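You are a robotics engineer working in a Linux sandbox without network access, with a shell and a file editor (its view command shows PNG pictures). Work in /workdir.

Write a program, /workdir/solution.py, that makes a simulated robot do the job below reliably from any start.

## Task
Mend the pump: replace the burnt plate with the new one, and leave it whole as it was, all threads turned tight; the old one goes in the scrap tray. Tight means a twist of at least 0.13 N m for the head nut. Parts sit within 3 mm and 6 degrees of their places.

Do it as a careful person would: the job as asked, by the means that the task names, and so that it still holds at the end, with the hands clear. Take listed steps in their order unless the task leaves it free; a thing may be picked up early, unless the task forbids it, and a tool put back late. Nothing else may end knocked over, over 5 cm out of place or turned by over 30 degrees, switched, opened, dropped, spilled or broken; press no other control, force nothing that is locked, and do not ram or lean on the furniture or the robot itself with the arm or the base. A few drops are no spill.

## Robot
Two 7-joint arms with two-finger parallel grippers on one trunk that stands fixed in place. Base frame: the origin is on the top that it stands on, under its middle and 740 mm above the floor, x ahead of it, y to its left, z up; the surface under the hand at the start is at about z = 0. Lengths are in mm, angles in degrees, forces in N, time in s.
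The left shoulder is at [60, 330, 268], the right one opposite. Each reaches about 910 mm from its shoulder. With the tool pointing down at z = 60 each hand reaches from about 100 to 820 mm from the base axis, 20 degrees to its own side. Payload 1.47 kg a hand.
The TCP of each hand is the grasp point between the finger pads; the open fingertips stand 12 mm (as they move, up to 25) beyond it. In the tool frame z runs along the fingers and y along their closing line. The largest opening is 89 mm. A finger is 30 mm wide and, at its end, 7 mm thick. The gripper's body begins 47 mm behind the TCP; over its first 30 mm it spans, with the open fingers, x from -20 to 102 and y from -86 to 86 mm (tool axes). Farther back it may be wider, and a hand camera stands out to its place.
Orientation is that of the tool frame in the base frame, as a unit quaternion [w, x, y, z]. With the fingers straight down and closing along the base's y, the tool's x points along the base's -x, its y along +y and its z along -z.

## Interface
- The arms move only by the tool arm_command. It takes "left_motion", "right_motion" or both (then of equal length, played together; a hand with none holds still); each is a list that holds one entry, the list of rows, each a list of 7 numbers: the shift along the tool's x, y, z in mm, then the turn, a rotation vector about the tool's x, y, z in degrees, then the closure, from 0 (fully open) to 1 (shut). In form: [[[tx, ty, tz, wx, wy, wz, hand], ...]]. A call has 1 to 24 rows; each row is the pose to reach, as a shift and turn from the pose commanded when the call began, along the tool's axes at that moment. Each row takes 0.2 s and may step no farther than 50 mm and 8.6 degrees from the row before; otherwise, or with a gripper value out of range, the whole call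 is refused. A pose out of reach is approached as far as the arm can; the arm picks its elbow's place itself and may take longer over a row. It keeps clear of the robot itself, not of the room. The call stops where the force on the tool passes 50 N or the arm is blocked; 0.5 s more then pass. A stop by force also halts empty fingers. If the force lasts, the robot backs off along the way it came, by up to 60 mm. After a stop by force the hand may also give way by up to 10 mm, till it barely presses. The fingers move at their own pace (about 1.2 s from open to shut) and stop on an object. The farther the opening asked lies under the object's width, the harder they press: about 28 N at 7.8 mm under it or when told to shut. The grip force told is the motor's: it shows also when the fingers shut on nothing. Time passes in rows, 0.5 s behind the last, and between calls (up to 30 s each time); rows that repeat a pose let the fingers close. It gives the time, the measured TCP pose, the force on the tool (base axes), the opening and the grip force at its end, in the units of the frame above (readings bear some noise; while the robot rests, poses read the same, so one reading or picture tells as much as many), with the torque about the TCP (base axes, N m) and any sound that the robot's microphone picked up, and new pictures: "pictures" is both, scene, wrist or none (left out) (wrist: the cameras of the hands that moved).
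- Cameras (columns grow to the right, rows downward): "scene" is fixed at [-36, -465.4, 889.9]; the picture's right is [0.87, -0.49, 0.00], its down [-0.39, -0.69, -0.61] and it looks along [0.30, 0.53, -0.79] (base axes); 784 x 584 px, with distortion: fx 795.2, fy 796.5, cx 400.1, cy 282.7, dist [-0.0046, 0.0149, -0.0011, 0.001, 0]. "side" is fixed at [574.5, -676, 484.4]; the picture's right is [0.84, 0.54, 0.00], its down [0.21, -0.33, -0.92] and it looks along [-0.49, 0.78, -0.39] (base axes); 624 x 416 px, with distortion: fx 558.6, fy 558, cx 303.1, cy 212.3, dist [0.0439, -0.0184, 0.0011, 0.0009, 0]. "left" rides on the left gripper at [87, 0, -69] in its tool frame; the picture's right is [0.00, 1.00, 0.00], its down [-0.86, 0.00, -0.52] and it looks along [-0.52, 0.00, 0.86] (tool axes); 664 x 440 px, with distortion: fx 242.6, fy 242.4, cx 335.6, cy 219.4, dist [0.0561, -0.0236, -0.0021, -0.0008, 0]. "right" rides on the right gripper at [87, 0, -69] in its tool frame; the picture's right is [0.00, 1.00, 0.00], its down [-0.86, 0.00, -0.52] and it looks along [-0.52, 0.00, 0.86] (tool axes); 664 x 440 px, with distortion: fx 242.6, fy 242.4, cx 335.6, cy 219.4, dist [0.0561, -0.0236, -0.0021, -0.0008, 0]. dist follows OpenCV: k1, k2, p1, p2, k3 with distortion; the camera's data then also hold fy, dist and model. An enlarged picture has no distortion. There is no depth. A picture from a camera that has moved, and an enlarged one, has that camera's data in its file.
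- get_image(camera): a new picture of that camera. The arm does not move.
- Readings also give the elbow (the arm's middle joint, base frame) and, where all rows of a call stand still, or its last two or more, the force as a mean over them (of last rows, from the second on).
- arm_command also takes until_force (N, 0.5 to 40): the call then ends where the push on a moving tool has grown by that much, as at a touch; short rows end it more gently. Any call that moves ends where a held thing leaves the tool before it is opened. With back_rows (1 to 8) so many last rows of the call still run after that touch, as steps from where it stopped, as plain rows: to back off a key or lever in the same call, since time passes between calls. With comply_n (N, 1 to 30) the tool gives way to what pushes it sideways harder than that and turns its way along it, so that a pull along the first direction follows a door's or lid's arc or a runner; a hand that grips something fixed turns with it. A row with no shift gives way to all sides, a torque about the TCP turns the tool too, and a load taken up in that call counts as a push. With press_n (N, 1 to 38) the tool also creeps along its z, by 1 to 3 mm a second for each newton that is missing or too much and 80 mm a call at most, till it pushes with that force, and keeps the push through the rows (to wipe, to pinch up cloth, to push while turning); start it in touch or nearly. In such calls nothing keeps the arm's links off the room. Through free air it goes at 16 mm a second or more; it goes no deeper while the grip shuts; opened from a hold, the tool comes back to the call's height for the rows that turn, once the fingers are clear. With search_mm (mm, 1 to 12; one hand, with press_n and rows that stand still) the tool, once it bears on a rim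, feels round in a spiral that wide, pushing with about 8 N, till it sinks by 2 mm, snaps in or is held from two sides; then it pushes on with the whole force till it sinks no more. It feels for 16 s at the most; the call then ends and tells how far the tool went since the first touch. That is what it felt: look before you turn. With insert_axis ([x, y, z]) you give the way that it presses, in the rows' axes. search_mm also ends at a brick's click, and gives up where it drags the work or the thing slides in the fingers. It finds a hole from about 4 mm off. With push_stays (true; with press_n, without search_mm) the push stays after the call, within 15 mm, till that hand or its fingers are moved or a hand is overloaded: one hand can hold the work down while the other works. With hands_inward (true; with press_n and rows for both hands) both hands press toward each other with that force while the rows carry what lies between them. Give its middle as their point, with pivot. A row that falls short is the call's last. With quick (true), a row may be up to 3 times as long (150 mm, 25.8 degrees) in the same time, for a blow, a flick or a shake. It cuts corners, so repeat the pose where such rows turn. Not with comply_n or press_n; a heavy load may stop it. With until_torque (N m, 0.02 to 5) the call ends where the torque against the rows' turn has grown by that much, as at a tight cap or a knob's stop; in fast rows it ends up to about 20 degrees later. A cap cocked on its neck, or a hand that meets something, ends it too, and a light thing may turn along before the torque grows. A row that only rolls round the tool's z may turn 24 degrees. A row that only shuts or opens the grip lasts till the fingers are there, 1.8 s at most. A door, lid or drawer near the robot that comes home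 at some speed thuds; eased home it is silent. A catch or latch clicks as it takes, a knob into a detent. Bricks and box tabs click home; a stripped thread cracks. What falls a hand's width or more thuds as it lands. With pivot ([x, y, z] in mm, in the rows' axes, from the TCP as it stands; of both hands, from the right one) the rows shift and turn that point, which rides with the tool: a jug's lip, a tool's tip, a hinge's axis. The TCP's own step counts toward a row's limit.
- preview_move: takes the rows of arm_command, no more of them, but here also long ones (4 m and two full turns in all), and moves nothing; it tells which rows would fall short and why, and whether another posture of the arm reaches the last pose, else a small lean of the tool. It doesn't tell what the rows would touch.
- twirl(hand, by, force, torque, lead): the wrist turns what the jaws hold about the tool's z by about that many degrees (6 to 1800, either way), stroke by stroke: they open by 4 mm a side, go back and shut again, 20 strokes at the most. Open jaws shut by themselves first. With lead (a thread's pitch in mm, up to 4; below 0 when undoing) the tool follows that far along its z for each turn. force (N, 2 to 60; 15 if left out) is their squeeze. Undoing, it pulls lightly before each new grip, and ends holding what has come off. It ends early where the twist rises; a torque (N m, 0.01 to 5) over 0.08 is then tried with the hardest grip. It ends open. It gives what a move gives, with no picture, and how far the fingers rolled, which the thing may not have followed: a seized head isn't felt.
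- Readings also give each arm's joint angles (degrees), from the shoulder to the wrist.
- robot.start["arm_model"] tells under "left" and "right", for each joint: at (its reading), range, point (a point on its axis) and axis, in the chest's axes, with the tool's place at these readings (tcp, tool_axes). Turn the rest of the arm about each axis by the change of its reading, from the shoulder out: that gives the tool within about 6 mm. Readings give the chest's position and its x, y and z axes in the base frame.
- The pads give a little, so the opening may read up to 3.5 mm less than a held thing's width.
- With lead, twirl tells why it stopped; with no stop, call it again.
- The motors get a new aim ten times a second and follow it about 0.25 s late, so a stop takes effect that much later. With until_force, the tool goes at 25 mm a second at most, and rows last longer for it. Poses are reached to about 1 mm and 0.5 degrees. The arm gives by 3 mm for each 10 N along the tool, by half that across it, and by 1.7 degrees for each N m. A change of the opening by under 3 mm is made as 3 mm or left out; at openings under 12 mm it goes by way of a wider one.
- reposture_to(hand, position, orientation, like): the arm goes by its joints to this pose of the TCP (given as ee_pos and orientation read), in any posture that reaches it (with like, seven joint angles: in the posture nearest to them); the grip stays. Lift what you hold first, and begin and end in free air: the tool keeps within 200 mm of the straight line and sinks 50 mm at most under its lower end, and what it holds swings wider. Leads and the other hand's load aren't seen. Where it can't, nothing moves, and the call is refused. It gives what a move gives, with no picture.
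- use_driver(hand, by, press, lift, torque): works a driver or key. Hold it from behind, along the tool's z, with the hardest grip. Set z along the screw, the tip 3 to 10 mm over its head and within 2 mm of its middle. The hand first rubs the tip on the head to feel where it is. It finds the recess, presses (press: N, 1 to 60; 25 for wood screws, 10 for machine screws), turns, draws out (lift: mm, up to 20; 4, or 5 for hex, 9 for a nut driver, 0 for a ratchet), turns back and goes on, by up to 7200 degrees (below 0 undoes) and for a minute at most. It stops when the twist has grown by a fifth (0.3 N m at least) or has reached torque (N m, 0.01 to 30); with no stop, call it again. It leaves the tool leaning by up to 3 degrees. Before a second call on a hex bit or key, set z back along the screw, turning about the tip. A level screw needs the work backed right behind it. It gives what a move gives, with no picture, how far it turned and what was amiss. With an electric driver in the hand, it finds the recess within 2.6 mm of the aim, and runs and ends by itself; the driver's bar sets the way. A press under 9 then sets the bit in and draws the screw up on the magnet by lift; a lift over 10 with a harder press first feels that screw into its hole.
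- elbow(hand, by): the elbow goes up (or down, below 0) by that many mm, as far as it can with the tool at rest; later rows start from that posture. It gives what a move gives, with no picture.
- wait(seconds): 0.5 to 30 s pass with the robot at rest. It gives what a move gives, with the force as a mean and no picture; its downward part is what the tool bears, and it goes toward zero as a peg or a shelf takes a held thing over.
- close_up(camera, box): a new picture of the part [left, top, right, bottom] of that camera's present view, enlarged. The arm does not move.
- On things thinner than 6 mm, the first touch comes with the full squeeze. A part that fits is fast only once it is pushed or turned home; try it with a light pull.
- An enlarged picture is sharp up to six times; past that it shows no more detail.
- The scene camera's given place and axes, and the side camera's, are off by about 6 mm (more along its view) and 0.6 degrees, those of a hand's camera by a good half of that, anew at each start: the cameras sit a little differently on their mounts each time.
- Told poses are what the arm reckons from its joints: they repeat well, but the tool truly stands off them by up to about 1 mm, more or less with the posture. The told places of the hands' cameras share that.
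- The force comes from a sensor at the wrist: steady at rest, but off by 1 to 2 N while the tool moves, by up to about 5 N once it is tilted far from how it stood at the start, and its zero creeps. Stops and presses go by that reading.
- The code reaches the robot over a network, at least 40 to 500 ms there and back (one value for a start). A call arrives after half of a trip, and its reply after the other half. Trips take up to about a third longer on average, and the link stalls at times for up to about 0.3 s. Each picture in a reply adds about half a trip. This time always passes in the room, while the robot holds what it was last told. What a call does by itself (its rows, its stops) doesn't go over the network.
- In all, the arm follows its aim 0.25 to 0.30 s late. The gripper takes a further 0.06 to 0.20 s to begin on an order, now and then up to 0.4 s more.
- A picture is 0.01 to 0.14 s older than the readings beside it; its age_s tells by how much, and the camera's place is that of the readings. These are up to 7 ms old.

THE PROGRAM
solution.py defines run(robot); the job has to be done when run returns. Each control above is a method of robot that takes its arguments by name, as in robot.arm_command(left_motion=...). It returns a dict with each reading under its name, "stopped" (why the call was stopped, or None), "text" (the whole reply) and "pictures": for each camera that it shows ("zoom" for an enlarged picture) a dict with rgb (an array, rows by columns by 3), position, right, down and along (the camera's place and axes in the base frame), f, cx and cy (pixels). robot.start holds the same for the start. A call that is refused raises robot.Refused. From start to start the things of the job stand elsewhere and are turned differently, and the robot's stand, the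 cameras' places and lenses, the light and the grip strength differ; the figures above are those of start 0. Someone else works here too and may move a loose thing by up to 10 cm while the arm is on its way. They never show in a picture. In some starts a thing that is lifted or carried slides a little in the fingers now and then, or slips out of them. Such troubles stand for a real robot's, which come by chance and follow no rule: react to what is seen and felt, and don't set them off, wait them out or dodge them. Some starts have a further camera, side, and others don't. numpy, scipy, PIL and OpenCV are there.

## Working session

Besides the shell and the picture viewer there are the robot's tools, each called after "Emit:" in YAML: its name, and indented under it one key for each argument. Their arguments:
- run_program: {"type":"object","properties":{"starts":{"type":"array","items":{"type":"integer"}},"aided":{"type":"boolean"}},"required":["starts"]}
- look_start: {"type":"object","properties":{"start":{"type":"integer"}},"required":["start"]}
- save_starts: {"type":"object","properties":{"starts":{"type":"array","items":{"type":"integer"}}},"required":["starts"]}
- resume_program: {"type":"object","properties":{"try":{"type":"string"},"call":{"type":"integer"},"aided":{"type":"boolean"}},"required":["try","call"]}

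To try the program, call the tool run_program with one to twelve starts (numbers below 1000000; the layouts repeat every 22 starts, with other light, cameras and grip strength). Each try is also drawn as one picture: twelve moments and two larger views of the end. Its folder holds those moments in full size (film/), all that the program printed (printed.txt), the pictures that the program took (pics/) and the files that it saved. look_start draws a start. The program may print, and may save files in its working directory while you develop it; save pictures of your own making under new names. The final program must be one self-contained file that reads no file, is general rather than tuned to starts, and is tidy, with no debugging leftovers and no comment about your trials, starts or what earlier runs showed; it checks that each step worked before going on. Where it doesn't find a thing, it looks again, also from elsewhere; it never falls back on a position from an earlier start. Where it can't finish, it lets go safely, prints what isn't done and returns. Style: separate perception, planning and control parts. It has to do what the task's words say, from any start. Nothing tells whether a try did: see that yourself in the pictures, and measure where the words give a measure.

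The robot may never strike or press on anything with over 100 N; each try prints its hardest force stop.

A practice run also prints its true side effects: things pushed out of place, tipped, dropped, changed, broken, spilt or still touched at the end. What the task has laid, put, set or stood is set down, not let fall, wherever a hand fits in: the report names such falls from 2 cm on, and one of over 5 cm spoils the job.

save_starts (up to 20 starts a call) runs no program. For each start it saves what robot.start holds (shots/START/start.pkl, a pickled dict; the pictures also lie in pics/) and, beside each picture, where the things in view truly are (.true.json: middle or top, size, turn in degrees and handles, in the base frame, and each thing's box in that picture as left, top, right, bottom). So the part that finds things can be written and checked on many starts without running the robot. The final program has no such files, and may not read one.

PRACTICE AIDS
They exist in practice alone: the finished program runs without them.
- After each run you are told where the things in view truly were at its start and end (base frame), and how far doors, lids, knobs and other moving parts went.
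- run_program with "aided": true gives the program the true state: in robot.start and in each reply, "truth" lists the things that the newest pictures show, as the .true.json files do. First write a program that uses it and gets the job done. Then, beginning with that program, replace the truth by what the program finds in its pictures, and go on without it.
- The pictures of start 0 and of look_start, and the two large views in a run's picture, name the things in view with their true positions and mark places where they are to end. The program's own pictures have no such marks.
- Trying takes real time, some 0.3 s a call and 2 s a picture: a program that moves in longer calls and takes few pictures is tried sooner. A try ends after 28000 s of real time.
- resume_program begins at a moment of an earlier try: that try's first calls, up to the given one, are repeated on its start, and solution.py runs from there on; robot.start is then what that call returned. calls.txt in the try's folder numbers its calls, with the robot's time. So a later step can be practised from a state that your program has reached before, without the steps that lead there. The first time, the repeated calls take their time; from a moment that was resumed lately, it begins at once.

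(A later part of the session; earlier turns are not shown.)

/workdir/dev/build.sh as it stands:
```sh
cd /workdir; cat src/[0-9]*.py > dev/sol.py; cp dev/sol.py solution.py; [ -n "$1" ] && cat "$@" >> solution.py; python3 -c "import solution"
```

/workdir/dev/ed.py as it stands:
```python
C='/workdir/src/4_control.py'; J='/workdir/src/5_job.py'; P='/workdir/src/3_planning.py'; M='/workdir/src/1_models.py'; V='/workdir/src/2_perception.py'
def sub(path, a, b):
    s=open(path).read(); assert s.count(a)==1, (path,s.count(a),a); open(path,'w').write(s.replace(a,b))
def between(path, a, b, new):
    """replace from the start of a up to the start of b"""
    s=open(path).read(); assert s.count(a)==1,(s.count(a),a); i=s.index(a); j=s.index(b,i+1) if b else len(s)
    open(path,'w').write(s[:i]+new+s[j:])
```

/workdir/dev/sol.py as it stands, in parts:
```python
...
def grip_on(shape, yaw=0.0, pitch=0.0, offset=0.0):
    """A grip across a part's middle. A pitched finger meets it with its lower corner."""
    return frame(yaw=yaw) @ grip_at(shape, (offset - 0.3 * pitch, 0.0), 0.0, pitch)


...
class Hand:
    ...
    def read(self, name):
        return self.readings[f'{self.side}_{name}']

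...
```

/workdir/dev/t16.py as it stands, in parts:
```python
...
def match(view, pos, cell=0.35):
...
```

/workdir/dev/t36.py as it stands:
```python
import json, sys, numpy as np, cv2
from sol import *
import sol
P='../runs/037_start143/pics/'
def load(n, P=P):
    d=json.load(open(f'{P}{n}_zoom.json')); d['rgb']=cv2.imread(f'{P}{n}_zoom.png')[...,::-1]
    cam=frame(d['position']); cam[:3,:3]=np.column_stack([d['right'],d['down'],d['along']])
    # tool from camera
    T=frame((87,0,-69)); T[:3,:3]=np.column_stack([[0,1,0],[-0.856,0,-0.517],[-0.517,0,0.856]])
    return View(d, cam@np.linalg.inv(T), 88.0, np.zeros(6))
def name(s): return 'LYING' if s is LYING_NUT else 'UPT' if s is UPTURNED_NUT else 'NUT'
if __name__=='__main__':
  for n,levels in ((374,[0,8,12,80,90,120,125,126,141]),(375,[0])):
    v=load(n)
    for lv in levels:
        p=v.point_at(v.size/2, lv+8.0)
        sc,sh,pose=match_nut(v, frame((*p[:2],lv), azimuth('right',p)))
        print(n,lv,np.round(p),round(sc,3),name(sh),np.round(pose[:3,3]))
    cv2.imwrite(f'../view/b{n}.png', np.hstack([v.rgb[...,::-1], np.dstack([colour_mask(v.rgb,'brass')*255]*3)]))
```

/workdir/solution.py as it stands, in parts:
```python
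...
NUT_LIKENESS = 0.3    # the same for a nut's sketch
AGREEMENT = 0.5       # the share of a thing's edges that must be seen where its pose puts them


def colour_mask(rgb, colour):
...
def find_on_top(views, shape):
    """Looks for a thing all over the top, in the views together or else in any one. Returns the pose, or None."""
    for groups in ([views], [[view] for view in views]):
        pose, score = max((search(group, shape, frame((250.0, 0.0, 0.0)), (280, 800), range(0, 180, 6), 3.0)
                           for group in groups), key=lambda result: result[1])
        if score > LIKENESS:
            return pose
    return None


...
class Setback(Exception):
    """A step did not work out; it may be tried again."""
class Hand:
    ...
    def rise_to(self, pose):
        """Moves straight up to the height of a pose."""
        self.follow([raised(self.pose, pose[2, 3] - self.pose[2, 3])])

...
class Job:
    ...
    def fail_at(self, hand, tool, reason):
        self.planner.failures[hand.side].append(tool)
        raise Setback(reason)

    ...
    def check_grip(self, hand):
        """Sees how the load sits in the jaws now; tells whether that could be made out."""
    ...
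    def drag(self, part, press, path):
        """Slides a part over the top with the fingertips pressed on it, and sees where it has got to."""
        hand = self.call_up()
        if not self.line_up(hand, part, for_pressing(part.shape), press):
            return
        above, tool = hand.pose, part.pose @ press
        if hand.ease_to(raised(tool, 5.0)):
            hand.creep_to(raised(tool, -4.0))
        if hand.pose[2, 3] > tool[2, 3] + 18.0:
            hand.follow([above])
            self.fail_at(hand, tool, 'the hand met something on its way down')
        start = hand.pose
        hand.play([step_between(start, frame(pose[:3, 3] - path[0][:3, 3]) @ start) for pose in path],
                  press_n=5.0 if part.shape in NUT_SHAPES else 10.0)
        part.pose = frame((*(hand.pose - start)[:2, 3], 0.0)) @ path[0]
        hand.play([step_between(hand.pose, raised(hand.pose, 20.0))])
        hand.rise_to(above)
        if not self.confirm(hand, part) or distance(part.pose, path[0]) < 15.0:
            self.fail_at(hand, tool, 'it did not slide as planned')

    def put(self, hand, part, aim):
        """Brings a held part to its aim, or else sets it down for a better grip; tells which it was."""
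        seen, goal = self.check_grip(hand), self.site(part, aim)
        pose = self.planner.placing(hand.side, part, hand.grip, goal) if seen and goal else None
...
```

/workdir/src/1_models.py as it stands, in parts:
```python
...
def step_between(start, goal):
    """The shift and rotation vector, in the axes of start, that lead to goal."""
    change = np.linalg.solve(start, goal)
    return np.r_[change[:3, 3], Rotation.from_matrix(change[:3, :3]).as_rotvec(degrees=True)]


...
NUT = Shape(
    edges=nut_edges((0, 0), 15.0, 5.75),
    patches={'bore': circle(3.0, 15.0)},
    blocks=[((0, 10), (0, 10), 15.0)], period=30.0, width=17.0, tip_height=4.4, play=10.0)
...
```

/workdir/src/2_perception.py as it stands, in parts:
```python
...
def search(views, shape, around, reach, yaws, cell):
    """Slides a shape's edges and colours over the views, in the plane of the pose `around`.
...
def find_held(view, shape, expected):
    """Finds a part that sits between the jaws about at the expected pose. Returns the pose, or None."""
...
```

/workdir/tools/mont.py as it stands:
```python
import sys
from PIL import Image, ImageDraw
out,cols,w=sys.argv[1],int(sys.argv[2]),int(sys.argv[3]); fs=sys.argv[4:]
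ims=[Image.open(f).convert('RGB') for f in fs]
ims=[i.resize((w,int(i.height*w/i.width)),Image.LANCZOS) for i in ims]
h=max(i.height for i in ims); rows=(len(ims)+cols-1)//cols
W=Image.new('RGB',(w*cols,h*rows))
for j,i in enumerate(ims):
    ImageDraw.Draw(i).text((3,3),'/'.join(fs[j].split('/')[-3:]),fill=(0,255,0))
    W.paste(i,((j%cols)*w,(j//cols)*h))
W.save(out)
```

Emit:
run_program:
  starts: [143,157,158,159,162,163,165,166,168,170,171,174]

```text
start 143: the program ran to its end; ended at 1983 s after 848 calls; force stops 0; side effects: none; picture: runs/038_start143/film.png
truly, at the start (base frame, mm): new plate middle [257.0, -471.0, 5.0], turned 38.0 degrees; finned cylinder head middle [250.0, -270.0, 106.0], turned -90.0 degrees; red air shroud middle [250.0, -270.0, 133.0], turned -90.0 degrees; head nut middle [217.0, -223.0, 133.0], turned -90.0 degrees; head nut middle [283.0, -223.0, 133.0], turned -90.0 degrees; head nut middle [217.0, -317.0, 133.0], turned -90.0 degrees; head nut middle [283.0, -317.0, 133.0], turned -90.0 degrees; burnt plate middle [250.0, -270.0, 85.0], turned -90.0 degrees; scrap top [207.0, 92.0, 4.0], turned -125.0 degrees; pump leaflet middle [507.0, -66.0, 133.0], turned -107.0 degrees; scrap tray middle [207.0, 92.0, 11.0], turned -125.0 degrees; red-handled valve middle [316.0, 239.0, 38.0], turned -90.0 degrees; push-in gauge middle [267.0, 239.0, 32.0], turned -90.0 degrees
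truly, at the end (base frame, mm): new plate middle [249.0, -271.0, 85.0], turned 90.0 degrees; finned cylinder head middle [249.0, -271.0, 106.0], turned -90.0 degrees; red air shroud middle [249.0, -271.0, 133.0], turned -90.0 degrees; head nut middle [217.0, -223.0, 133.0], turned 59.0 degrees; head nut middle [283.0, -223.0, 133.0], turned 49.0 degrees; head nut middle [217.0, -317.0, 133.0], turned -88.0 degrees; head nut middle [283.0, -317.0, 133.0], turned 33.0 degrees; burnt plate middle [208.0, 93.0, 9.0], turned -126.0 degrees; scrap top [207.0, 92.0, 4.0], turned -125.0 degrees
While bringing the burnt plate to the scrap tray: the burnt plate has slipped out.
Looking for the burnt plate.
While bringing the first nut to its seat: the first nut has slipped out.
Looking for the first nut.
While bringing the first nut to its seat: the first nut has slipped out.
Looking for the first nut.
Looking for the first nut.
The first nut is tight at 0.22 N m.
The second nut is tight at 0.21 N m.
The third nut is tight at 0.20 N m.
The fourth nut is tight at 0.18 N m.
The pump is mended, and the burnt plate is in the scrap tray.

start 157: the program ran to its end; ended at 1633 s after 810 calls; force stops 0; side effects: none; picture: runs/038_start157/film.png
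truly, at the start (base frame, mm): new plate middle [264.0, -391.0, 5.0], turned -151.0 degrees; finned cylinder head middle [250.0, -220.0, 106.0], turned -90.0 degrees; red air shroud middle [250.0, -220.0, 133.0], turned -90.0 degrees; head nut middle [217.0, -173.0, 133.0], turned -90.0 degrees; head nut middle [283.0, -173.0, 133.0], turned -90.0 degrees; head nut middle [217.0, -267.0, 133.0], turned -90.0 degrees; head nut middle [283.0, -267.0, 133.0], turned -90.0 degrees; burnt plate middle [250.0, -220.0, 85.0], turned -90.0 degrees; scrap top [138.0, 45.0, 4.0], turned -85.0 degrees; pump leaflet middle [525.0, -23.0, 133.0], turned -71.0 degrees; scrap tray middle [138.0, 45.0, 11.0], turned -85.0 degrees
truly, at the end (base frame, mm): new plate middle [251.0, -220.0, 85.0], turned -90.0 degrees; finned cylinder head middle [250.0, -221.0, 106.0], turned -90.0 degrees; red air shroud middle [251.0, -221.0, 133.0], turned -90.0 degrees; head nut middle [217.0, -173.0, 133.0], turned -106.0 degrees; head nut middle [283.0, -173.0, 133.0], turned -26.0 degrees; head nut middle [217.0, -267.0, 133.0], turned -75.0 degrees; head nut middle [283.0, -267.0, 133.0], turned 42.0 degrees; burnt plate middle [140.0, 31.0, 9.0], turned -175.0 degrees; scrap top [138.0, 45.0, 4.0], turned -85.0 degrees
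While bringing the new plate to its seat: the hand met something on its way down.
Looking for the new plate.
While bringing the new plate to its seat: the new plate has slipped out.
Looking for the new plate.
While bringing the cylinder head to its seat: the cylinder head has slipped out.
Looking for the cylinder head.
The first nut is tight at 0.20 N m.
The second nut is tight at 0.21 N m.
The third nut is tight at 0.21 N m.
The fourth nut is tight at 0.24 N m.
The pump is mended, and the burnt plate is in the scrap tray.

start 158: the program ran to its end; ended at 1540 s after 770 calls; force stops 0; side effects: none; picture: runs/038_start158/film.png
truly, at the start (base frame, mm): new plate middle [173.0, -682.0, 5.0], turned -102.0 degrees; finned cylinder head middle [200.0, -470.0, 106.0], turned -90.0 degrees; red air shroud middle [200.0, -470.0, 133.0], turned -90.0 degrees; head nut middle [167.0, -423.0, 133.0], turned -90.0 degrees; head nut middle [233.0, -423.0, 133.0], turned -90.0 degrees; head nut middle [167.0, -517.0, 133.0], turned -90.0 degrees; head nut middle [233.0, -517.0, 133.0], turned -90.0 degrees; burnt plate middle [200.0, -470.0, 85.0], turned -90.0 degrees; scrap top [169.0, -180.0, 4.0], turned -93.0 degrees; red-handled valve middle [266.0, 39.0, 38.0], turned -90.0 degrees; push-in gauge middle [217.0, 39.0, 32.0], turned -90.0 degrees; push-in coupler middle [272.0, 93.0, 40.0], turned -90.0 degrees; bronze silencer middle [162.0, 39.0, 36.0], turned -90.0 degrees; white flow valve middle [211.0, 93.0, 35.0], turned -90.0 degrees; push-in coupler middle [272.0, 147.0, 40.0], turned -90.0 degrees
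truly, at the end (base frame, mm): new plate middle [199.0, -471.0, 85.0], turned 90.0 degrees; finned cylinder head middle [200.0, -471.0, 106.0], turned -90.0 degrees; red air shroud middle [200.0, -471.0, 133.0], turned -90.0 degrees; head nut middle [167.0, -423.0, 133.0], turned 23.0 degrees; head nut middle [233.0, -423.0, 133.0], turned -6.0 degrees; head nut middle [167.0, -517.0, 133.0], turned 23.0 degrees; head nut middle [233.0, -517.0, 133.0], turned 39.0 degrees; burnt plate middle [169.0, -182.0, 9.0], turned 87.0 degrees; scrap top [169.0, -180.0, 4.0], turned -93.0 degrees
The first nut is tight at 0.21 N m.
The second nut is tight at 0.21 N m.
The third nut is tight at 0.21 N m.
The fourth nut is tight at 0.20 N m.
The pump is mended, and the burnt plate is in the scrap tray.

start 159: the program ran to its end; ended at 1683 s after 764 calls; force stops 0; side effects: none; picture: runs/038_start159/film.png
truly, at the start (base frame, mm): new plate middle [218.0, -72.0, 5.0], turned -103.0 degrees; finned cylinder head middle [250.0, -220.0, 106.0], turned -90.0 degrees; red air shroud middle [250.0, -220.0, 133.0], turned -90.0 degrees; head nut middle [217.0, -173.0, 133.0], turned -90.0 degrees; head nut middle [283.0, -173.0, 133.0], turned -90.0 degrees; head nut middle [217.0, -267.0, 133.0], turned -90.0 degrees; head nut middle [283.0, -267.0, 133.0], turned -90.0 degrees; burnt plate middle [250.0, -220.0, 85.0], turned -90.0 degrees; scrap top [157.0, 134.0, 4.0], turned -66.0 degrees; pump leaflet middle [585.0, -260.0, 133.0], turned -77.0 degrees; scrap tray middle [157.0, 134.0, 11.0], turned -66.0 degrees
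truly, at the end (base frame, mm): new plate middle [250.0, -220.0, 85.0], turned -90.0 degrees; finned cylinder head middle [250.0, -220.0, 106.0], turned -90.0 degrees; red air shroud middle [249.0, -220.0, 133.0], turned -90.0 degrees; head nut middle [217.0, -173.0, 133.0], turned 7.0 degrees; head nut middle [283.0, -173.0, 133.0], turned 13.0 degrees; head nut middle [217.0, -267.0, 133.0], turned -17.0 degrees; head nut middle [283.0, -267.0, 133.0], turned 38.0 degrees; burnt plate middle [156.0, 135.0, 9.0], turned -66.0 degrees; scrap top [157.0, 134.0, 4.0], turned -66.0 degrees
While bringing the second nut aside: the second nut has slipped out.
Looking for the second nut.
While bringing the shroud aside: the shroud has slipped out.
Looking for the shroud.
While bringing the cylinder head aside: the cylinder head has slipped out.
Looking for the cylinder head.
The first nut is tight at 0.26 N m.
The second nut is tight at 0.23 N m.
The third nut is tight at 0.25 N m.
The fourth nut is tight at 0.20 N m.
The pump is mended, and the burnt plate is in the scrap tray.

start 162: the program ran to its end; ended at 2012 s after 1065 calls; force stops 0; side effects: none; picture: runs/038_start162/film.png
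truly, at the start (base frame, mm): new plate middle [344.0, -382.0, 5.0], turned -114.0 degrees; finned cylinder head middle [200.0, -170.0, 106.0], turned -90.0 degrees; red air shroud middle [200.0, -170.0, 133.0], turned -90.0 degrees; head nut middle [167.0, -123.0, 133.0], turned -90.0 degrees; head nut middle [233.0, -123.0, 133.0], turned -90.0 degrees; head nut middle [167.0, -217.0, 133.0], turned -90.0 degrees; head nut middle [233.0, -217.0, 133.0], turned -90.0 degrees; burnt plate middle [200.0, -170.0, 85.0], turned -90.0 degrees; scrap top [150.0, 159.0, 4.0], turned -106.0 degrees; pump leaflet middle [553.0, -190.0, 133.0], turned -90.0 degrees
truly, at the end (base frame, mm): new plate middle [201.0, -170.0, 85.0], turned -90.0 degrees; finned cylinder head middle [201.0, -170.0, 106.0], turned -90.0 degrees; red air shroud middle [200.0, -170.0, 133.0], turned -90.0 degrees; head nut middle [167.0, -123.0, 133.0], turned 26.0 degrees; head nut middle [233.0, -123.0, 133.0], turned 131.0 degrees; head nut middle [167.0, -217.0, 133.0], turned -50.0 degrees; head nut middle [233.0, -217.0, 133.0], turned 0.0 degrees; burnt plate middle [149.0, 158.0, 9.0], turned -105.0 degrees; scrap top [150.0, 159.0, 4.0], turned -106.0 degrees
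The first nut is tight at 0.22 N m.
The second nut is tight at 0.23 N m.
While bringing the third nut to its seat: it has slid in the fingers.
While bringing the third nut to its seat: it did not come to rest at the right height.
While bringing the third nut to its seat: it did not come to rest at the right height.
While bringing the third nut to its seat: it did not come to rest at the right height.
While bringing the third nut to its seat: it did not come to rest at the right height.
While bringing the third nut to its seat: it did not come to rest at the right height.
While bringing the third nut to its seat: it did not come to rest at the right height.
While bringing the third nut to its seat: it did not come to rest at the right height.
While bringing the third nut to its seat: it did not come to rest at the right height.
While bringing the third nut to its seat: it did not come to rest at the right height.
While bringing the third nut to its seat: it did not come to rest at the right height.
While bringing the third nut to its seat: it did not come to rest at the right height.
Looking for the third nut.
Looking for the third nut.
The third nut is tight at 0.23 N m.
The fourth nut is tight at 0.23 N m.
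The pump is mended, and the burnt plate is in the scrap tray.

start 163: the program ran to its end; ended at 1549 s after 758 calls; force stops 0; side effects: none; picture: runs/038_start163/film.png
truly, at the start (base frame, mm): new plate middle [342.0, -138.0, 5.0], turned -53.0 degrees; finned cylinder head middle [250.0, -220.0, 106.0], turned -90.0 degrees; red air shroud middle [250.0, -220.0, 133.0], turned -90.0 degrees; head nut middle [217.0, -173.0, 133.0], turned -90.0 degrees; head nut middle [283.0, -173.0, 133.0], turned -90.0 degrees; head nut middle [217.0, -267.0, 133.0], turned -90.0 degrees; head nut middle [283.0, -267.0, 133.0], turned -90.0 degrees; burnt plate middle [250.0, -220.0, 85.0], turned -90.0 degrees; scrap top [165.0, 139.0, 4.0], turned -119.0 degrees; pump leaflet middle [572.0, -57.0, 133.0], turned -79.0 degrees
truly, at the end (base frame, mm): new plate middle [251.0, -219.0, 85.0], turned -90.0 degrees; finned cylinder head middle [251.0, -219.0, 106.0], turned -90.0 degrees; red air shroud middle [250.0, -220.0, 133.0], turned -89.0 degrees; head nut middle [217.0, -173.0, 133.0], turned 10.0 degrees; head nut middle [283.0, -173.0, 133.0], turned 56.0 degrees; head nut middle [217.0, -267.0, 133.0], turned -34.0 degrees; head nut middle [283.0, -267.0, 133.0], turned 41.0 degrees; burnt plate middle [165.0, 140.0, 9.0], turned -119.0 degrees; scrap top [165.0, 139.0, 4.0], turned -119.0 degrees
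The first nut is tight at 0.22 N m.
The second nut is tight at 0.21 N m.
The third nut is tight at 0.23 N m.
The fourth nut is tight at 0.23 N m.
The pump is mended, and the burnt plate is in the scrap tray.

start 165: the program ran to its end; ended at 1732 s after 798 calls; force stops 0; side effects: none; picture: runs/038_start165/film.png
truly, at the start (base frame, mm): new plate middle [258.0, -471.0, 5.0], turned 38.0 degrees; finned cylinder head middle [250.0, -270.0, 106.0], turned -90.0 degrees; red air shroud middle [250.0, -270.0, 133.0], turned -90.0 degrees; head nut middle [217.0, -223.0, 133.0], turned -90.0 degrees; head nut middle [283.0, -223.0, 133.0], turned -90.0 degrees; head nut middle [217.0, -317.0, 133.0], turned -90.0 degrees; head nut middle [283.0, -317.0, 133.0], turned -90.0 degrees; burnt plate middle [250.0, -270.0, 85.0], turned -90.0 degrees; scrap top [207.0, 92.0, 4.0], turned -125.0 degrees; pump leaflet middle [507.0, -66.0, 133.0], turned -107.0 degrees; scrap tray middle [207.0, 92.0, 11.0], turned -125.0 degrees; red-handled valve middle [315.0, 239.0, 38.0], turned -90.0 degrees; push-in gauge middle [267.0, 239.0, 32.0], turned -90.0 degrees
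truly, at the end (base frame, mm): new plate middle [250.0, -270.0, 85.0], turned 90.0 degrees; finned cylinder head middle [250.0, -270.0, 106.0], turned -90.0 degrees; red air shroud middle [249.0, -270.0, 133.0], turned -90.0 degrees; head nut middle [217.0, -223.0, 133.0], turned -62.0 degrees; head nut middle [283.0, -223.0, 133.0], turned 47.0 degrees; head nut middle [217.0, -317.0, 133.0], turned -30.0 degrees; head nut middle [283.0, -317.0, 133.0], turned 28.0 degrees; burnt plate middle [208.0, 93.0, 9.0], turned -125.0 degrees; scrap top [207.0, 92.0, 4.0], turned -125.0 degrees
The first nut is tight at 0.21 N m.
The second nut is tight at 0.24 N m.
The third nut is tight at 0.22 N m.
The fourth nut is tight at 0.23 N m.
The pump is mended, and the burnt plate is in the scrap tray.

start 166: the program ran to its end; ended at 1323 s after 694 calls; force stops 0; side effects: none; picture: runs/038_start166/film.png
truly, at the start (base frame, mm): new plate middle [318.0, -212.0, 5.0], turned 82.0 degrees; finned cylinder head middle [200.0, -120.0, 106.0], turned -90.0 degrees; red air shroud middle [200.0, -120.0, 133.0], turned -90.0 degrees; head nut middle [167.0, -73.0, 133.0], turned -90.0 degrees; head nut middle [233.0, -73.0, 133.0], turned -90.0 degrees; head nut middle [167.0, -167.0, 133.0], turned -90.0 degrees; head nut middle [233.0, -167.0, 133.0], turned -90.0 degrees; burnt plate middle [200.0, -120.0, 85.0], turned -90.0 degrees; scrap top [171.0, 144.0, 4.0], turned -92.0 degrees; pump leaflet middle [538.0, -69.0, 133.0], turned -97.0 degrees
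truly, at the end (base frame, mm): new plate middle [200.0, -119.0, 85.0], turned 90.0 degrees; finned cylinder head middle [199.0, -121.0, 106.0], turned -90.0 degrees; red air shroud middle [200.0, -120.0, 133.0], turned -90.0 degrees; head nut middle [167.0, -73.0, 133.0], turned 28.0 degrees; head nut middle [233.0, -73.0, 133.0], turned 77.0 degrees; head nut middle [167.0, -167.0, 133.0], turned 80.0 degrees; head nut middle [233.0, -167.0, 133.0], turned 9.0 degrees; burnt plate middle [169.0, 144.0, 9.0], turned -90.0 degrees; scrap top [171.0, 144.0, 4.0], turned -92.0 degrees
While bringing the cylinder head to its seat: it did not come to rest at the right height.
The first nut is tight at 0.22 N m.
The second nut is tight at 0.22 N m.
The third nut is tight at 0.26 N m.
The fourth nut is tight at 0.22 N m.
The pump is mended, and the burnt plate is in the scrap tray.

start 168: the program ran to its end; ended at 2181 s after 1083 calls; force stops 0; side effects: none; picture: runs/038_start168/film.png
truly, at the start (base frame, mm): new plate middle [269.0, -348.0, 5.0], turned 173.0 degrees; finned cylinder head middle [200.0, -170.0, 106.0], turned -90.0 degrees; red air shroud middle [200.0, -170.0, 133.0], turned -90.0 degrees; head nut middle [167.0, -123.0, 133.0], turned -90.0 degrees; head nut middle [233.0, -123.0, 133.0], turned -90.0 degrees; head nut middle [167.0, -217.0, 133.0], turned -90.0 degrees; head nut middle [233.0, -217.0, 133.0], turned -90.0 degrees; burnt plate middle [200.0, -170.0, 85.0], turned -90.0 degrees; scrap top [201.0, 109.0, 4.0], turned -92.0 degrees; pump leaflet middle [491.0, -39.0, 133.0], turned -91.0 degrees
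truly, at the end (base frame, mm): new plate middle [201.0, -169.0, 85.0], turned -90.0 degrees; finned cylinder head middle [200.0, -171.0, 106.0], turned -90.0 degrees; red air shroud middle [200.0, -171.0, 133.0], turned -90.0 degrees; head nut middle [167.0, -123.0, 133.0], turned 27.0 degrees; head nut middle [233.0, -123.0, 133.0], turned 13.0 degrees; head nut middle [167.0, -217.0, 133.0], turned -40.0 degrees; head nut middle [233.0, -217.0, 133.0], turned -1.0 degrees; burnt plate middle [205.0, 110.0, 9.0], turned -90.0 degrees; scrap top [201.0, 109.0, 4.0], turned -92.0 degrees
While bringing the shroud aside: it has slid in the fingers.
While bringing the cylinder head aside: it has slid in the fingers.
The first nut is tight at 0.21 N m.
The second nut is tight at 0.21 N m.
The third nut is tight at 0.22 N m.
While bringing the fourth nut to its seat: the jaws did not close on it.
Looking for the fourth nut.
While bringing the fourth nut to its seat: the arm cannot turn so far.
The fourth nut is tight at 0.21 N m.
The pump is mended, and the burnt plate is in the scrap tray.

start 170: the program ran to its end; ended at 1676 s after 754 calls; force stops 0; side effects: none; picture: runs/038_start170/film.png
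truly, at the start (base frame, mm): new plate middle [372.0, -429.0, 5.0], turned 137.0 degrees; finned cylinder head middle [250.0, -220.0, 106.0], turned -90.0 degrees; red air shroud middle [250.0, -220.0, 133.0], turned -90.0 degrees; head nut middle [217.0, -173.0, 133.0], turned -90.0 degrees; head nut middle [283.0, -173.0, 133.0], turned -90.0 degrees; head nut middle [217.0, -267.0, 133.0], turned -90.0 degrees; head nut middle [283.0, -267.0, 133.0], turned -90.0 degrees; burnt plate middle [250.0, -220.0, 85.0], turned -90.0 degrees; scrap top [130.0, 142.0, 4.0], turned -97.0 degrees; pump leaflet middle [590.0, -157.0, 133.0], turned -87.0 degrees
truly, at the end (base frame, mm): new plate middle [250.0, -220.0, 85.0], turned -90.0 degrees; finned cylinder head middle [250.0, -220.0, 106.0], turned -89.0 degrees; red air shroud middle [250.0, -221.0, 133.0], turned -91.0 degrees; head nut middle [217.0, -173.0, 133.0], turned 8.0 degrees; head nut middle [283.0, -173.0, 133.0], turned 0.0 degrees; head nut middle [217.0, -267.0, 133.0], turned -75.0 degrees; head nut middle [283.0, -267.0, 133.0], turned -34.0 degrees; burnt plate middle [131.0, 144.0, 9.0], turned -96.0 degrees; scrap top [130.0, 142.0, 4.0], turned -97.0 degrees
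The first nut is tight at 0.24 N m.
The second nut is tight at 0.20 N m.
The third nut is tight at 0.20 N m.
The fourth nut is tight at 0.23 N m.
The pump is mended, and the burnt plate is in the scrap tray.

start 171: the program ran to its end; ended at 1391 s after 737 calls; force stops 0; side effects: none; picture: runs/038_start171/film.png
truly, at the start (base frame, mm): new plate middle [270.0, -287.0, 5.0], turned -31.0 degrees; finned cylinder head middle [200.0, -70.0, 106.0], turned -90.0 degrees; red air shroud middle [200.0, -70.0, 133.0], turned -90.0 degrees; head nut middle [167.0, -23.0, 133.0], turned -90.0 degrees; head nut middle [233.0, -23.0, 133.0], turned -90.0 degrees; head nut middle [167.0, -117.0, 133.0], turned -90.0 degrees; head nut middle [233.0, -117.0, 133.0], turned -90.0 degrees; burnt plate middle [200.0, -70.0, 85.0], turned -90.0 degrees; scrap top [230.0, 232.0, 4.0], turned -71.0 degrees; pump leaflet middle [504.0, -22.0, 133.0], turned -94.0 degrees
truly, at the end (base frame, mm): new plate middle [200.0, -71.0, 85.0], turned 90.0 degrees; finned cylinder head middle [200.0, -70.0, 106.0], turned -90.0 degrees; red air shroud middle [200.0, -71.0, 133.0], turned -90.0 degrees; head nut middle [167.0, -23.0, 133.0], turned 36.0 degrees; head nut middle [233.0, -23.0, 133.0], turned 25.0 degrees; head nut middle [167.0, -117.0, 133.0], turned 16.0 degrees; head nut middle [233.0, -117.0, 133.0], turned 15.0 degrees; burnt plate middle [229.0, 229.0, 9.0], turned -71.0 degrees; scrap top [230.0, 232.0, 4.0], turned -71.0 degrees
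truly, parts that move: small parts box lid turns from 0 (shut) to 150 (open) degrees: -0 at the start, -0 to -0 on the way, -0 at the end
The first nut is tight at 0.22 N m.
The second nut is tight at 0.23 N m.
While bringing the third nut to its seat: it has slid in the fingers.
The third nut is tight at 0.23 N m.
The fourth nut is tight at 0.20 N m.
The pump is mended, and the burnt plate is in the scrap tray.

start 174: the program ran to its end; ended at 1668 s after 802 calls; force stops 0; side effects: none; picture: runs/038_start174/film.png
truly, at the start (base frame, mm): new plate middle [270.0, -376.0, 5.0], turned 50.0 degrees; finned cylinder head middle [250.0, -220.0, 106.0], turned -90.0 degrees; red air shroud middle [250.0, -220.0, 133.0], turned -90.0 degrees; head nut middle [217.0, -173.0, 133.0], turned -90.0 degrees; head nut middle [283.0, -173.0, 133.0], turned -90.0 degrees; head nut middle [217.0, -267.0, 133.0], turned -90.0 degrees; head nut middle [283.0, -267.0, 133.0], turned -90.0 degrees; burnt plate middle [250.0, -220.0, 85.0], turned -90.0 degrees; scrap top [299.0, 127.0, 4.0], turned -89.0 degrees; pump leaflet middle [545.0, -81.0, 133.0], turned -105.0 degrees; scrap tray middle [299.0, 127.0, 11.0], turned -89.0 degrees
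truly, at the end (base frame, mm): new plate middle [249.0, -221.0, 85.0], turned 90.0 degrees; finned cylinder head middle [251.0, -220.0, 106.0], turned -90.0 degrees; red air shroud middle [250.0, -220.0, 133.0], turned -90.0 degrees; head nut middle [217.0, -173.0, 133.0], turned -172.0 degrees; head nut middle [283.0, -173.0, 133.0], turned -3.0 degrees; head nut middle [217.0, -267.0, 133.0], turned -57.0 degrees; head nut middle [283.0, -267.0, 133.0], turned -18.0 degrees; burnt plate middle [299.0, 129.0, 9.0], turned -89.0 degrees; scrap top [299.0, 127.0, 4.0], turned -89.0 degrees
While bringing the first nut aside: the first nut has slipped out.
Looking for the first nut.
While bringing the second nut aside: the second nut has slipped out.
Looking for the second nut.
Looking for the second nut.
The first nut is tight at 0.22 N m.
The second nut is tight at 0.24 N m.
While bringing the third nut to its seat: the third nut has slipped out.
Looking for the third nut.
The third nut is tight at 0.22 N m.
The fourth nut is tight at 0.23 N m.
The pump is mended, and the burnt plate is in the scrap tray.
```

```bash
cd /workdir && cmp solution.py runs/038_start174/solution.py && echo same && cp solution.py solution_v038.py && rm -rf src_v038 && cp -r src src_v038; ls runs/038_start162/pics | grep png | tail -62 | tr '\n' ' '; echo; awk '$1>=690 && $1<=790 {printf "%s:%s:%s ", $1,$2,substr($4,1,4)}' runs/038_start162/calls.txt
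```

```text
same
508_zoom.png 513_zoom.png 520_zoom.png 524_zoom.png 533_zoom.png 537_zoom.png 545_zoom.png 549_zoom.png 598_zoom.png 605_zoom.png 609_zoom.png 659_zoom.png 666_zoom.png 670_zoom.png 682_zoom.png 695_zoom.png 707_zoom.png 719_zoom.png 732_zoom.png 744_zoom.png 756_zoom.png 768_zoom.png 781_zoom.png 793_zoom.png 805_zoom.png 818_zoom.png 819_zoom.png 823_zoom.png 828_zoom.png 832_zoom.png 838_zoom.png 842_zoom.png 847_zoom.png 851_zoom.png 856_zoom.png 860_zoom.png 866_zoom.png 870_zoom.png 875_zoom.png 879_zoom.png 885_zoom.png 890_zoom.png 895_zoom.png 899_zoom.png 904_zoom.png 908_zoom.png 913_zoom.png 919_zoom.png 924_zoom.png 928_zoom.png 935_zoom.png 936_zoom.png 939_zoom.png 940_zoom.png 944_zoom.png 963_zoom.png 964_zoom.png 968_zoom.png 976_zoom.png 980_zoom.png 987_zoom.png 994_zoom.png 
690:1333.2:arm_ 691:1334.2:arm_ 692:1335.9:arm_ 693:1337.0:arm_ 694:1337.2:prev 695:1341.8:arm_ 696:1342.8:elbo 697:1342.9:clos 698:1343.5:prev 699:1344.4:arm_ 700:1347.0:arm_ 701:1348.8:arm_ 702:1352.5:arm_ 703:1353.6:arm_ 704:1355.0:arm_ 705:1356.1:arm_ 706:1356.3:prev 707:1361.0:arm_ 708:1361.9:elbo 709:1362.1:clos 710:1362.6:prev 711:1363.5:arm_ 712:1366.1:arm_ 713:1367.9:arm_ 714:1371.5:arm_ 715:1372.6:arm_ 716:1374.2:arm_ 717:1375.3:arm_ 718:1375.5:prev 719:1380.2:arm_ 720:1381.1:elbo 721:1381.3:clos 722:1381.9:prev 723:1382.7:arm_ 724:1385.4:arm_ 725:1387.0:arm_ 726:1390.6:arm_ 727:1391.7:arm_ 728:1393.4:arm_ 729:1394.4:arm_ 730:1394.6:prev 731:1399.3:arm_ 732:1400.3:elbo 733:1400.4:clos 734:1401.0:prev 735:1401.8:arm_ 736:1404.4:arm_ 737:1406.3:arm_ 738:1410.0:arm_ 739:1411.1:arm_ 740:1412.7:arm_ 741:1413.8:arm_ 742:1414.0:prev 743:1418.7:arm_ 744:1419.6:elbo 745:1419.9:clos 746:1420.5:prev 747:1421.4:arm_ 748:1424.0:arm_ 749:1425.8:arm_ 750:1429.5:arm_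 751:1430.6:arm_ 752:1432.2:arm_ 753:1433.3:arm_ 754:1433.5:prev 755:1438.2:arm_ 756:1439.1:elbo 757:1439.3:clos 758:1439.8:clos 759:1440.9:prev 760:1445.0:arm_ 761:1445.9:elbo 762:1446.1:clos 763:1446.6:prev 764:1447.5:arm_ 765:1449.8:arm_ 766:1450.9:arm_ 767:1451.0:clos 768:1452.1:prev 769:1453.7:arm_ 770:1454.7:elbo 771:1454.8:clos 772:1455.4:prev 773:1456.2:arm_ 774:1458.2:arm_ 775:1459.7:arm_ 776:1460.7:arm_ 777:1460.9:clos 778:1462.1:prev 779:1465.4:arm_ 780:1466.3:elbo 781:1466.5:clos 782:1467.0:prev 783:1467.9:arm_ 784:1470.3:arm_ 785:1471.3:arm_ 786:1471.5:clos 787:1472.9:prev 788:1476.0:arm_ 789:1477.0:elbo 790:1477.1:clos 
```

View /workdir/runs/038_start162/film.png

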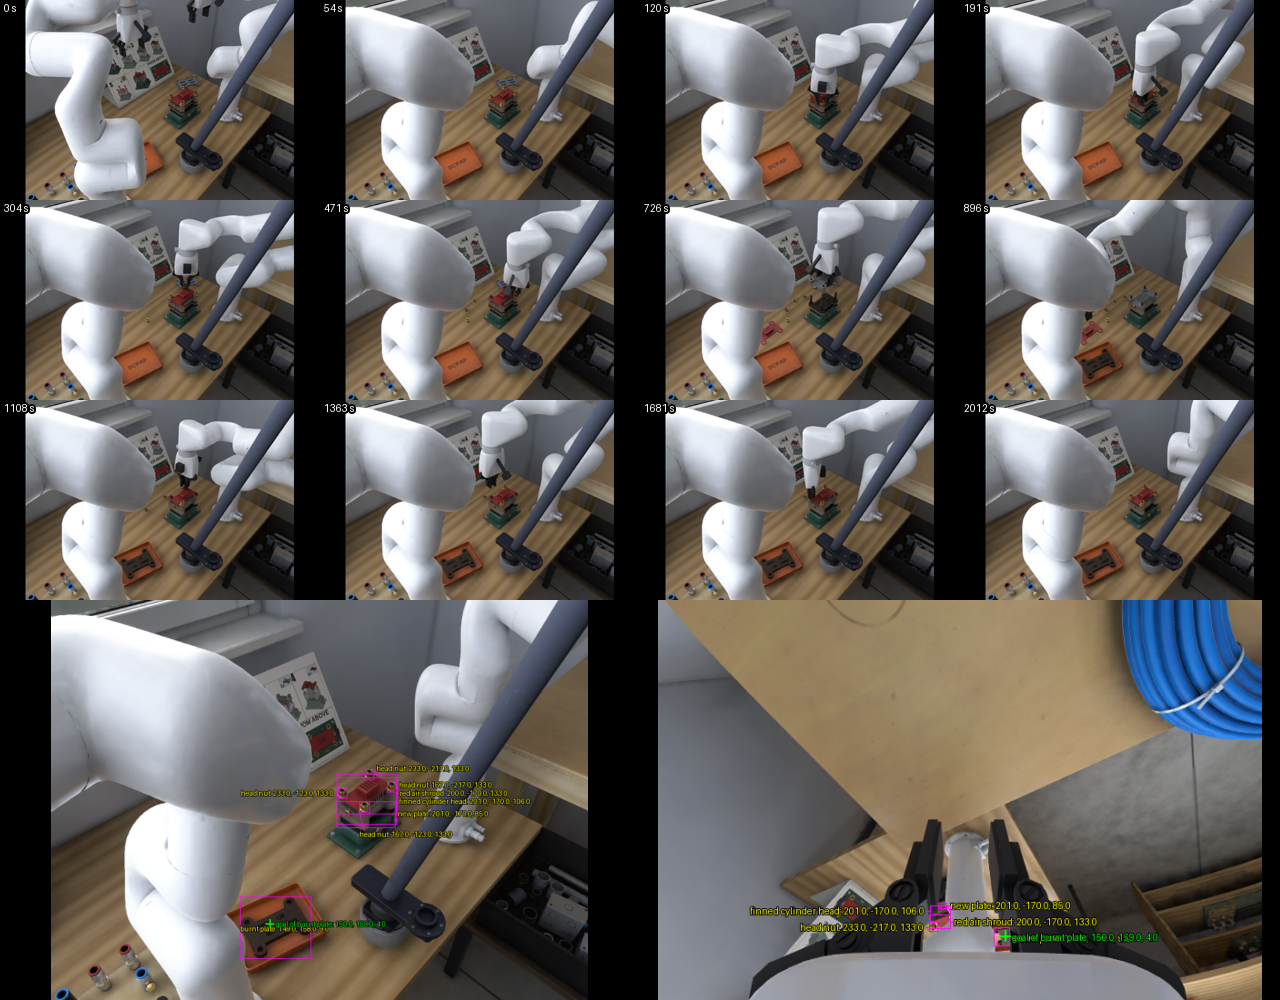

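```bash
cd /workdir && P=runs/038_start162/pics; python3 tools/mont.py view/m162.png 4 340 $P/659_zoom.png $P/666_zoom.png $P/670_zoom.png $P/682_zoom.png $P/744_zoom.png $P/818_zoom.png $P/819_zoom.png $P/823_zoom.png $P/828_zoom.png $P/866_zoom.png $P/924_zoom.png $P/928_zoom.png $P/935_zoom.png $P/936_zoom.png $P/939_zoom.png $P/944_zoom.png; for n in 670 682 744 818 819 823 828 832 866 924 928; do python3 -c "
import json;d=json.load(open('$P/${n}_zoom.json'));print($n,d['position'],d['along'])"; done
```

```text
670 [146.7, -107.4, 285.8] [0.5203, -0.0897, -0.8493]
682 [147.0, -106.3, 286.7] [0.5141, -0.0973, -0.8522]
744 [146.4, -106.5, 285.9] [0.5163, -0.0942, -0.8512]
818 [146.9, -107.0, 286.6] [0.5158, -0.0909, -0.8519]
819 [146.9, -107.0, 286.6] [0.5158, -0.0909, -0.8519]
823 [382.0, -8.1, 153.9] [-0.1861, -0.3318, -0.9248]
828 [382.6, -7.3, 153.9] [-0.1872, -0.3316, -0.9246]
832 [397.9, -53.1, 153.9] [-0.1928, -0.3264, -0.9254]
866 [320.5, 62.2, 158.8] [-0.1704, -0.2847, -0.9433]
924 [352.3, -270.5, 162.3] [-0.1518, -0.264, -0.9526]
928 [323.7, -80.4, 161.8] [-0.0116, -0.3045, -0.9525]
```

View /workdir/view/m162.png

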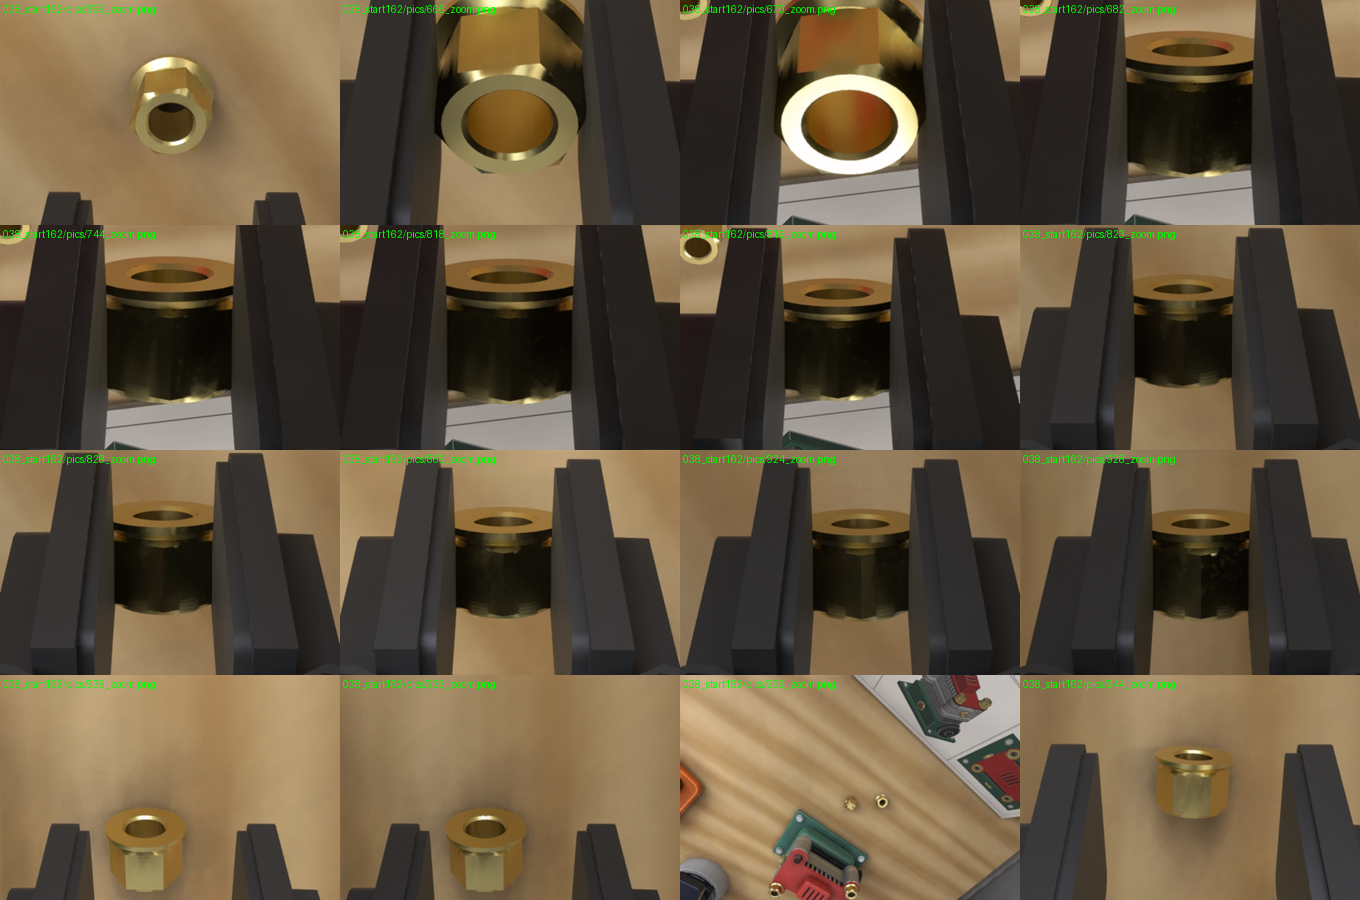

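```bash
cd /workdir/dev && cat > t38.py <<'EOF'
import re, glob, collections
H=collections.Counter(); A=collections.Counter(); ex=[]
for f in sorted(glob.glob('../runs/03[01]*/log.txt')):
    L=open(f).read().split('\n'); last=None
    for i,l in enumerate(L):
        m=re.match(r'(\d+) arm . t\d+ 1 \[0\.\s+0\.\s+0\.\s+0\.\s+0\.\s+0\.\s+0\.9\].* w ([\d.]+) ',l)
        if m:
            w=float(m[2]); H[round(w*2)/2]+=1
            if w>17.6: ex.append((f[8:-8],m[1],w))
        m=re.search(r'held NUT .*\] \[([\d., ]+)\]',l.replace('np.float64(','').replace(')',''))
        if m: A[round(max(map(float,m[1].split(',')))*20)/20]+=1
print(sorted(H.items())); print(ex[:30]); print(sorted(A.items()))
EOF
python3 t38.py; cat > t39.py <<'EOF'
from t36 import *
P='../runs/038_start162/pics/'
r0=sol.refine; Q=[]
def rf(*a,**k):
    r=r0(*a,**k); Q.append(round(float(r[1]),2)); return r
sol.refine=rf
for n in (666,670,682,744,818,823,866,924):
    v=load(n,P); v.opening=19.0; Q.clear()
    exp=v.tool@np.linalg.inv(grip_on(NUT))
    p=find_held(v,NUT,exp); print(n,Q,None if p is None else np.round(step_between(exp,p),1))
EOF
python3 t39.py
```

```text
[(7.5, 1), (8.5, 1), (16.5, 16), (17.0, 49), (17.5, 6), (19.0, 23), (19.5, 2), (20.0, 1)]
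[('030_start67', '478', 19.2), ('030_start67', '564', 19.2), ('030_start70', '482', 19.2), ('030_start70', '565', 19.2), ('030_start76', '122', 20.1), ('030_start76', '747', 19.2), ('030_start79', '666', 19.1), ('030_start82', '616', 19.2), ('030_start82', '674', 19.2), ('030_start84', '586', 19.1), ('031_start100', '534', 19.5), ('031_start103', '482', 19.1), ('031_start103', '542', 19.1), ('031_start103', '600', 19.1), ('031_start103', '700', 19.1), ('031_start107', '233', 19.2), ('031_start107', '739', 18.9), ('031_start90', '485', 19.2), ('031_start90', '627', 18.9), ('031_start90', '685', 19.2), ('031_start94', '470', 19.2), ('031_start94', '626', 19.2), ('031_start96', '616', 19.2), ('031_start97', '678', 19.7), ('031_start98', '691', 19.2), ('031_start99', '530', 19.2)]
[(0.6, 1), (0.65, 2), (0.7, 1), (0.8, 2), (0.85, 23), (0.9, 146), (0.95, 110), (1.0, 94)]
666 [0.67, 0.89, 0.9] [ 0.5 -1.4 -5.3 -0.2 -0.9 -0. ]
670 [1.0, 1.0, 1.0] [ 0.2 -1.4 -5.4 -0.1 -0.4 -0. ]
682 [0.56, 0.41, 0.56] [ 5.5 -0.1  0.7 -0.1  4.4  0. ]
744 [0.42, 0.53, 0.53] [ 6.2 -0.3  1.1  0.1  0.4 -0. ]
818 [0.48, 0.48, 0.45] None
823 [0.45, 0.41, 0.45] None
866 [0.56, 0.44, 0.58] [ 7.1 -2.5  4.   0.1  9.5 -0. ]
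924 [0.49, 0.44, 0.41] None
```

```bash
cd /workdir && ls runs/038_start168/pics | grep png | tail -14 | tr '\n' ' '; echo; tail -215 runs/038_start168/calls.txt | awk '$4!="arm_command" {printf "%s:%s:%s ", $1,$2,substr($4,1,4)}'; P=runs/038_start168/pics; python3 tools/mont.py view/m168.png 4 340 $(ls $P/*.png | sort -t/ -k4 -n | tail -8)
```

```text
634_zoom.png 639_zoom.png 688_zoom.png 695_zoom.png 699_zoom.png 748_zoom.png 758_zoom.png 759_zoom.png 762_zoom.png 763_zoom.png 767_zoom.png 775_zoom.png 780_zoom.png 793_zoom.png 
947:1876.7:elbo 948:1877.0:clos 949:1877.9:prev 951:1880.3:elbo 952:1880.5:clos 953:1881.2:prev 1076:2164.7:elbo 1078:2167.6:elbo 1079:2167.8:clos 1081:2174.1:elbo 1083:2181.1:elbo 
```

View /workdir/view/m168.png

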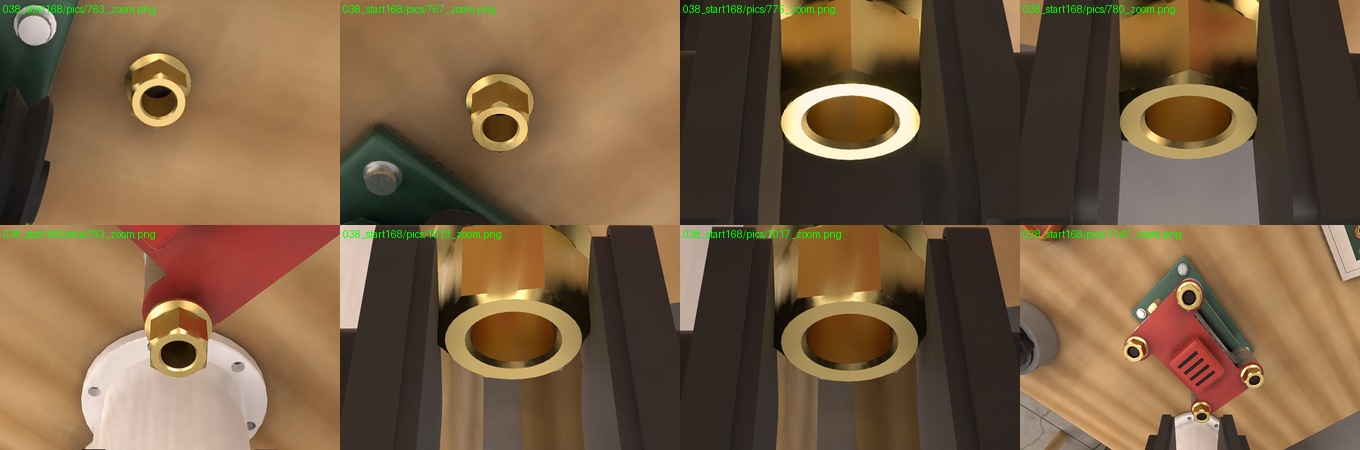

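```bash
cd /workdir/dev && cat > e_.py <<'EOF'
from ed import *
sub(V, """                          key=lambda result: result[1])
    return pose if agreement > AGREEMENT else None


def tints""", """                          key=lambda result: result[1])
    return pose if agreement > (HELD_NUT_AGREEMENT if shape is NUT else AGREEMENT) else None


def tints""")
sub(V, """that must be seen where its pose puts them
""", """that must be seen where its pose puts them
HELD_NUT_AGREEMENT = 0.7      # more for a held nut, whose flange looks much like its top if it has swung round
""")
sub(J, """                break
            hand.rise_to(above)
        else:
            self.fail_at(hand, tool, 'its thread did not catch')
""", """                break
            hand.rise_to(above)
            if not self.check_grip(hand):
                raise Setback('it no longer seems to sit upright in the fingers')
        else:
            self.fail_at(hand, tool, 'its thread did not catch')
""")
EOF
python3 e_.py && cd .. && sh dev/build.sh && diff solution_v038.py solution.py; awk 'length>118' solution.py | wc -l; cd dev && python3 t39.py
```

```text
293a294
> HELD_NUT_AGREEMENT = 0.7      # more for a held nut, whose flange looks much like its top if it has swung round
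588c589
<     return pose if agreement > AGREEMENT else None
---
>     return pose if agreement > (HELD_NUT_AGREEMENT if shape is NUT else AGREEMENT) else None
1916a1918,1919
>             if not self.check_grip(hand):
>                 raise Setback('it no longer seems to sit upright in the fingers')
0
666 [0.67, 0.89, 0.9] [ 0.5 -1.4 -5.3 -0.2 -0.9 -0. ]
670 [1.0, 1.0, 1.0] [ 0.2 -1.4 -5.4 -0.1 -0.4 -0. ]
682 [0.56, 0.41, 0.56] None
744 [0.42, 0.53, 0.53] None
818 [0.48, 0.48, 0.45] None
823 [0.45, 0.41, 0.45] None
866 [0.56, 0.44, 0.58] None
924 [0.49, 0.44, 0.41] None
```

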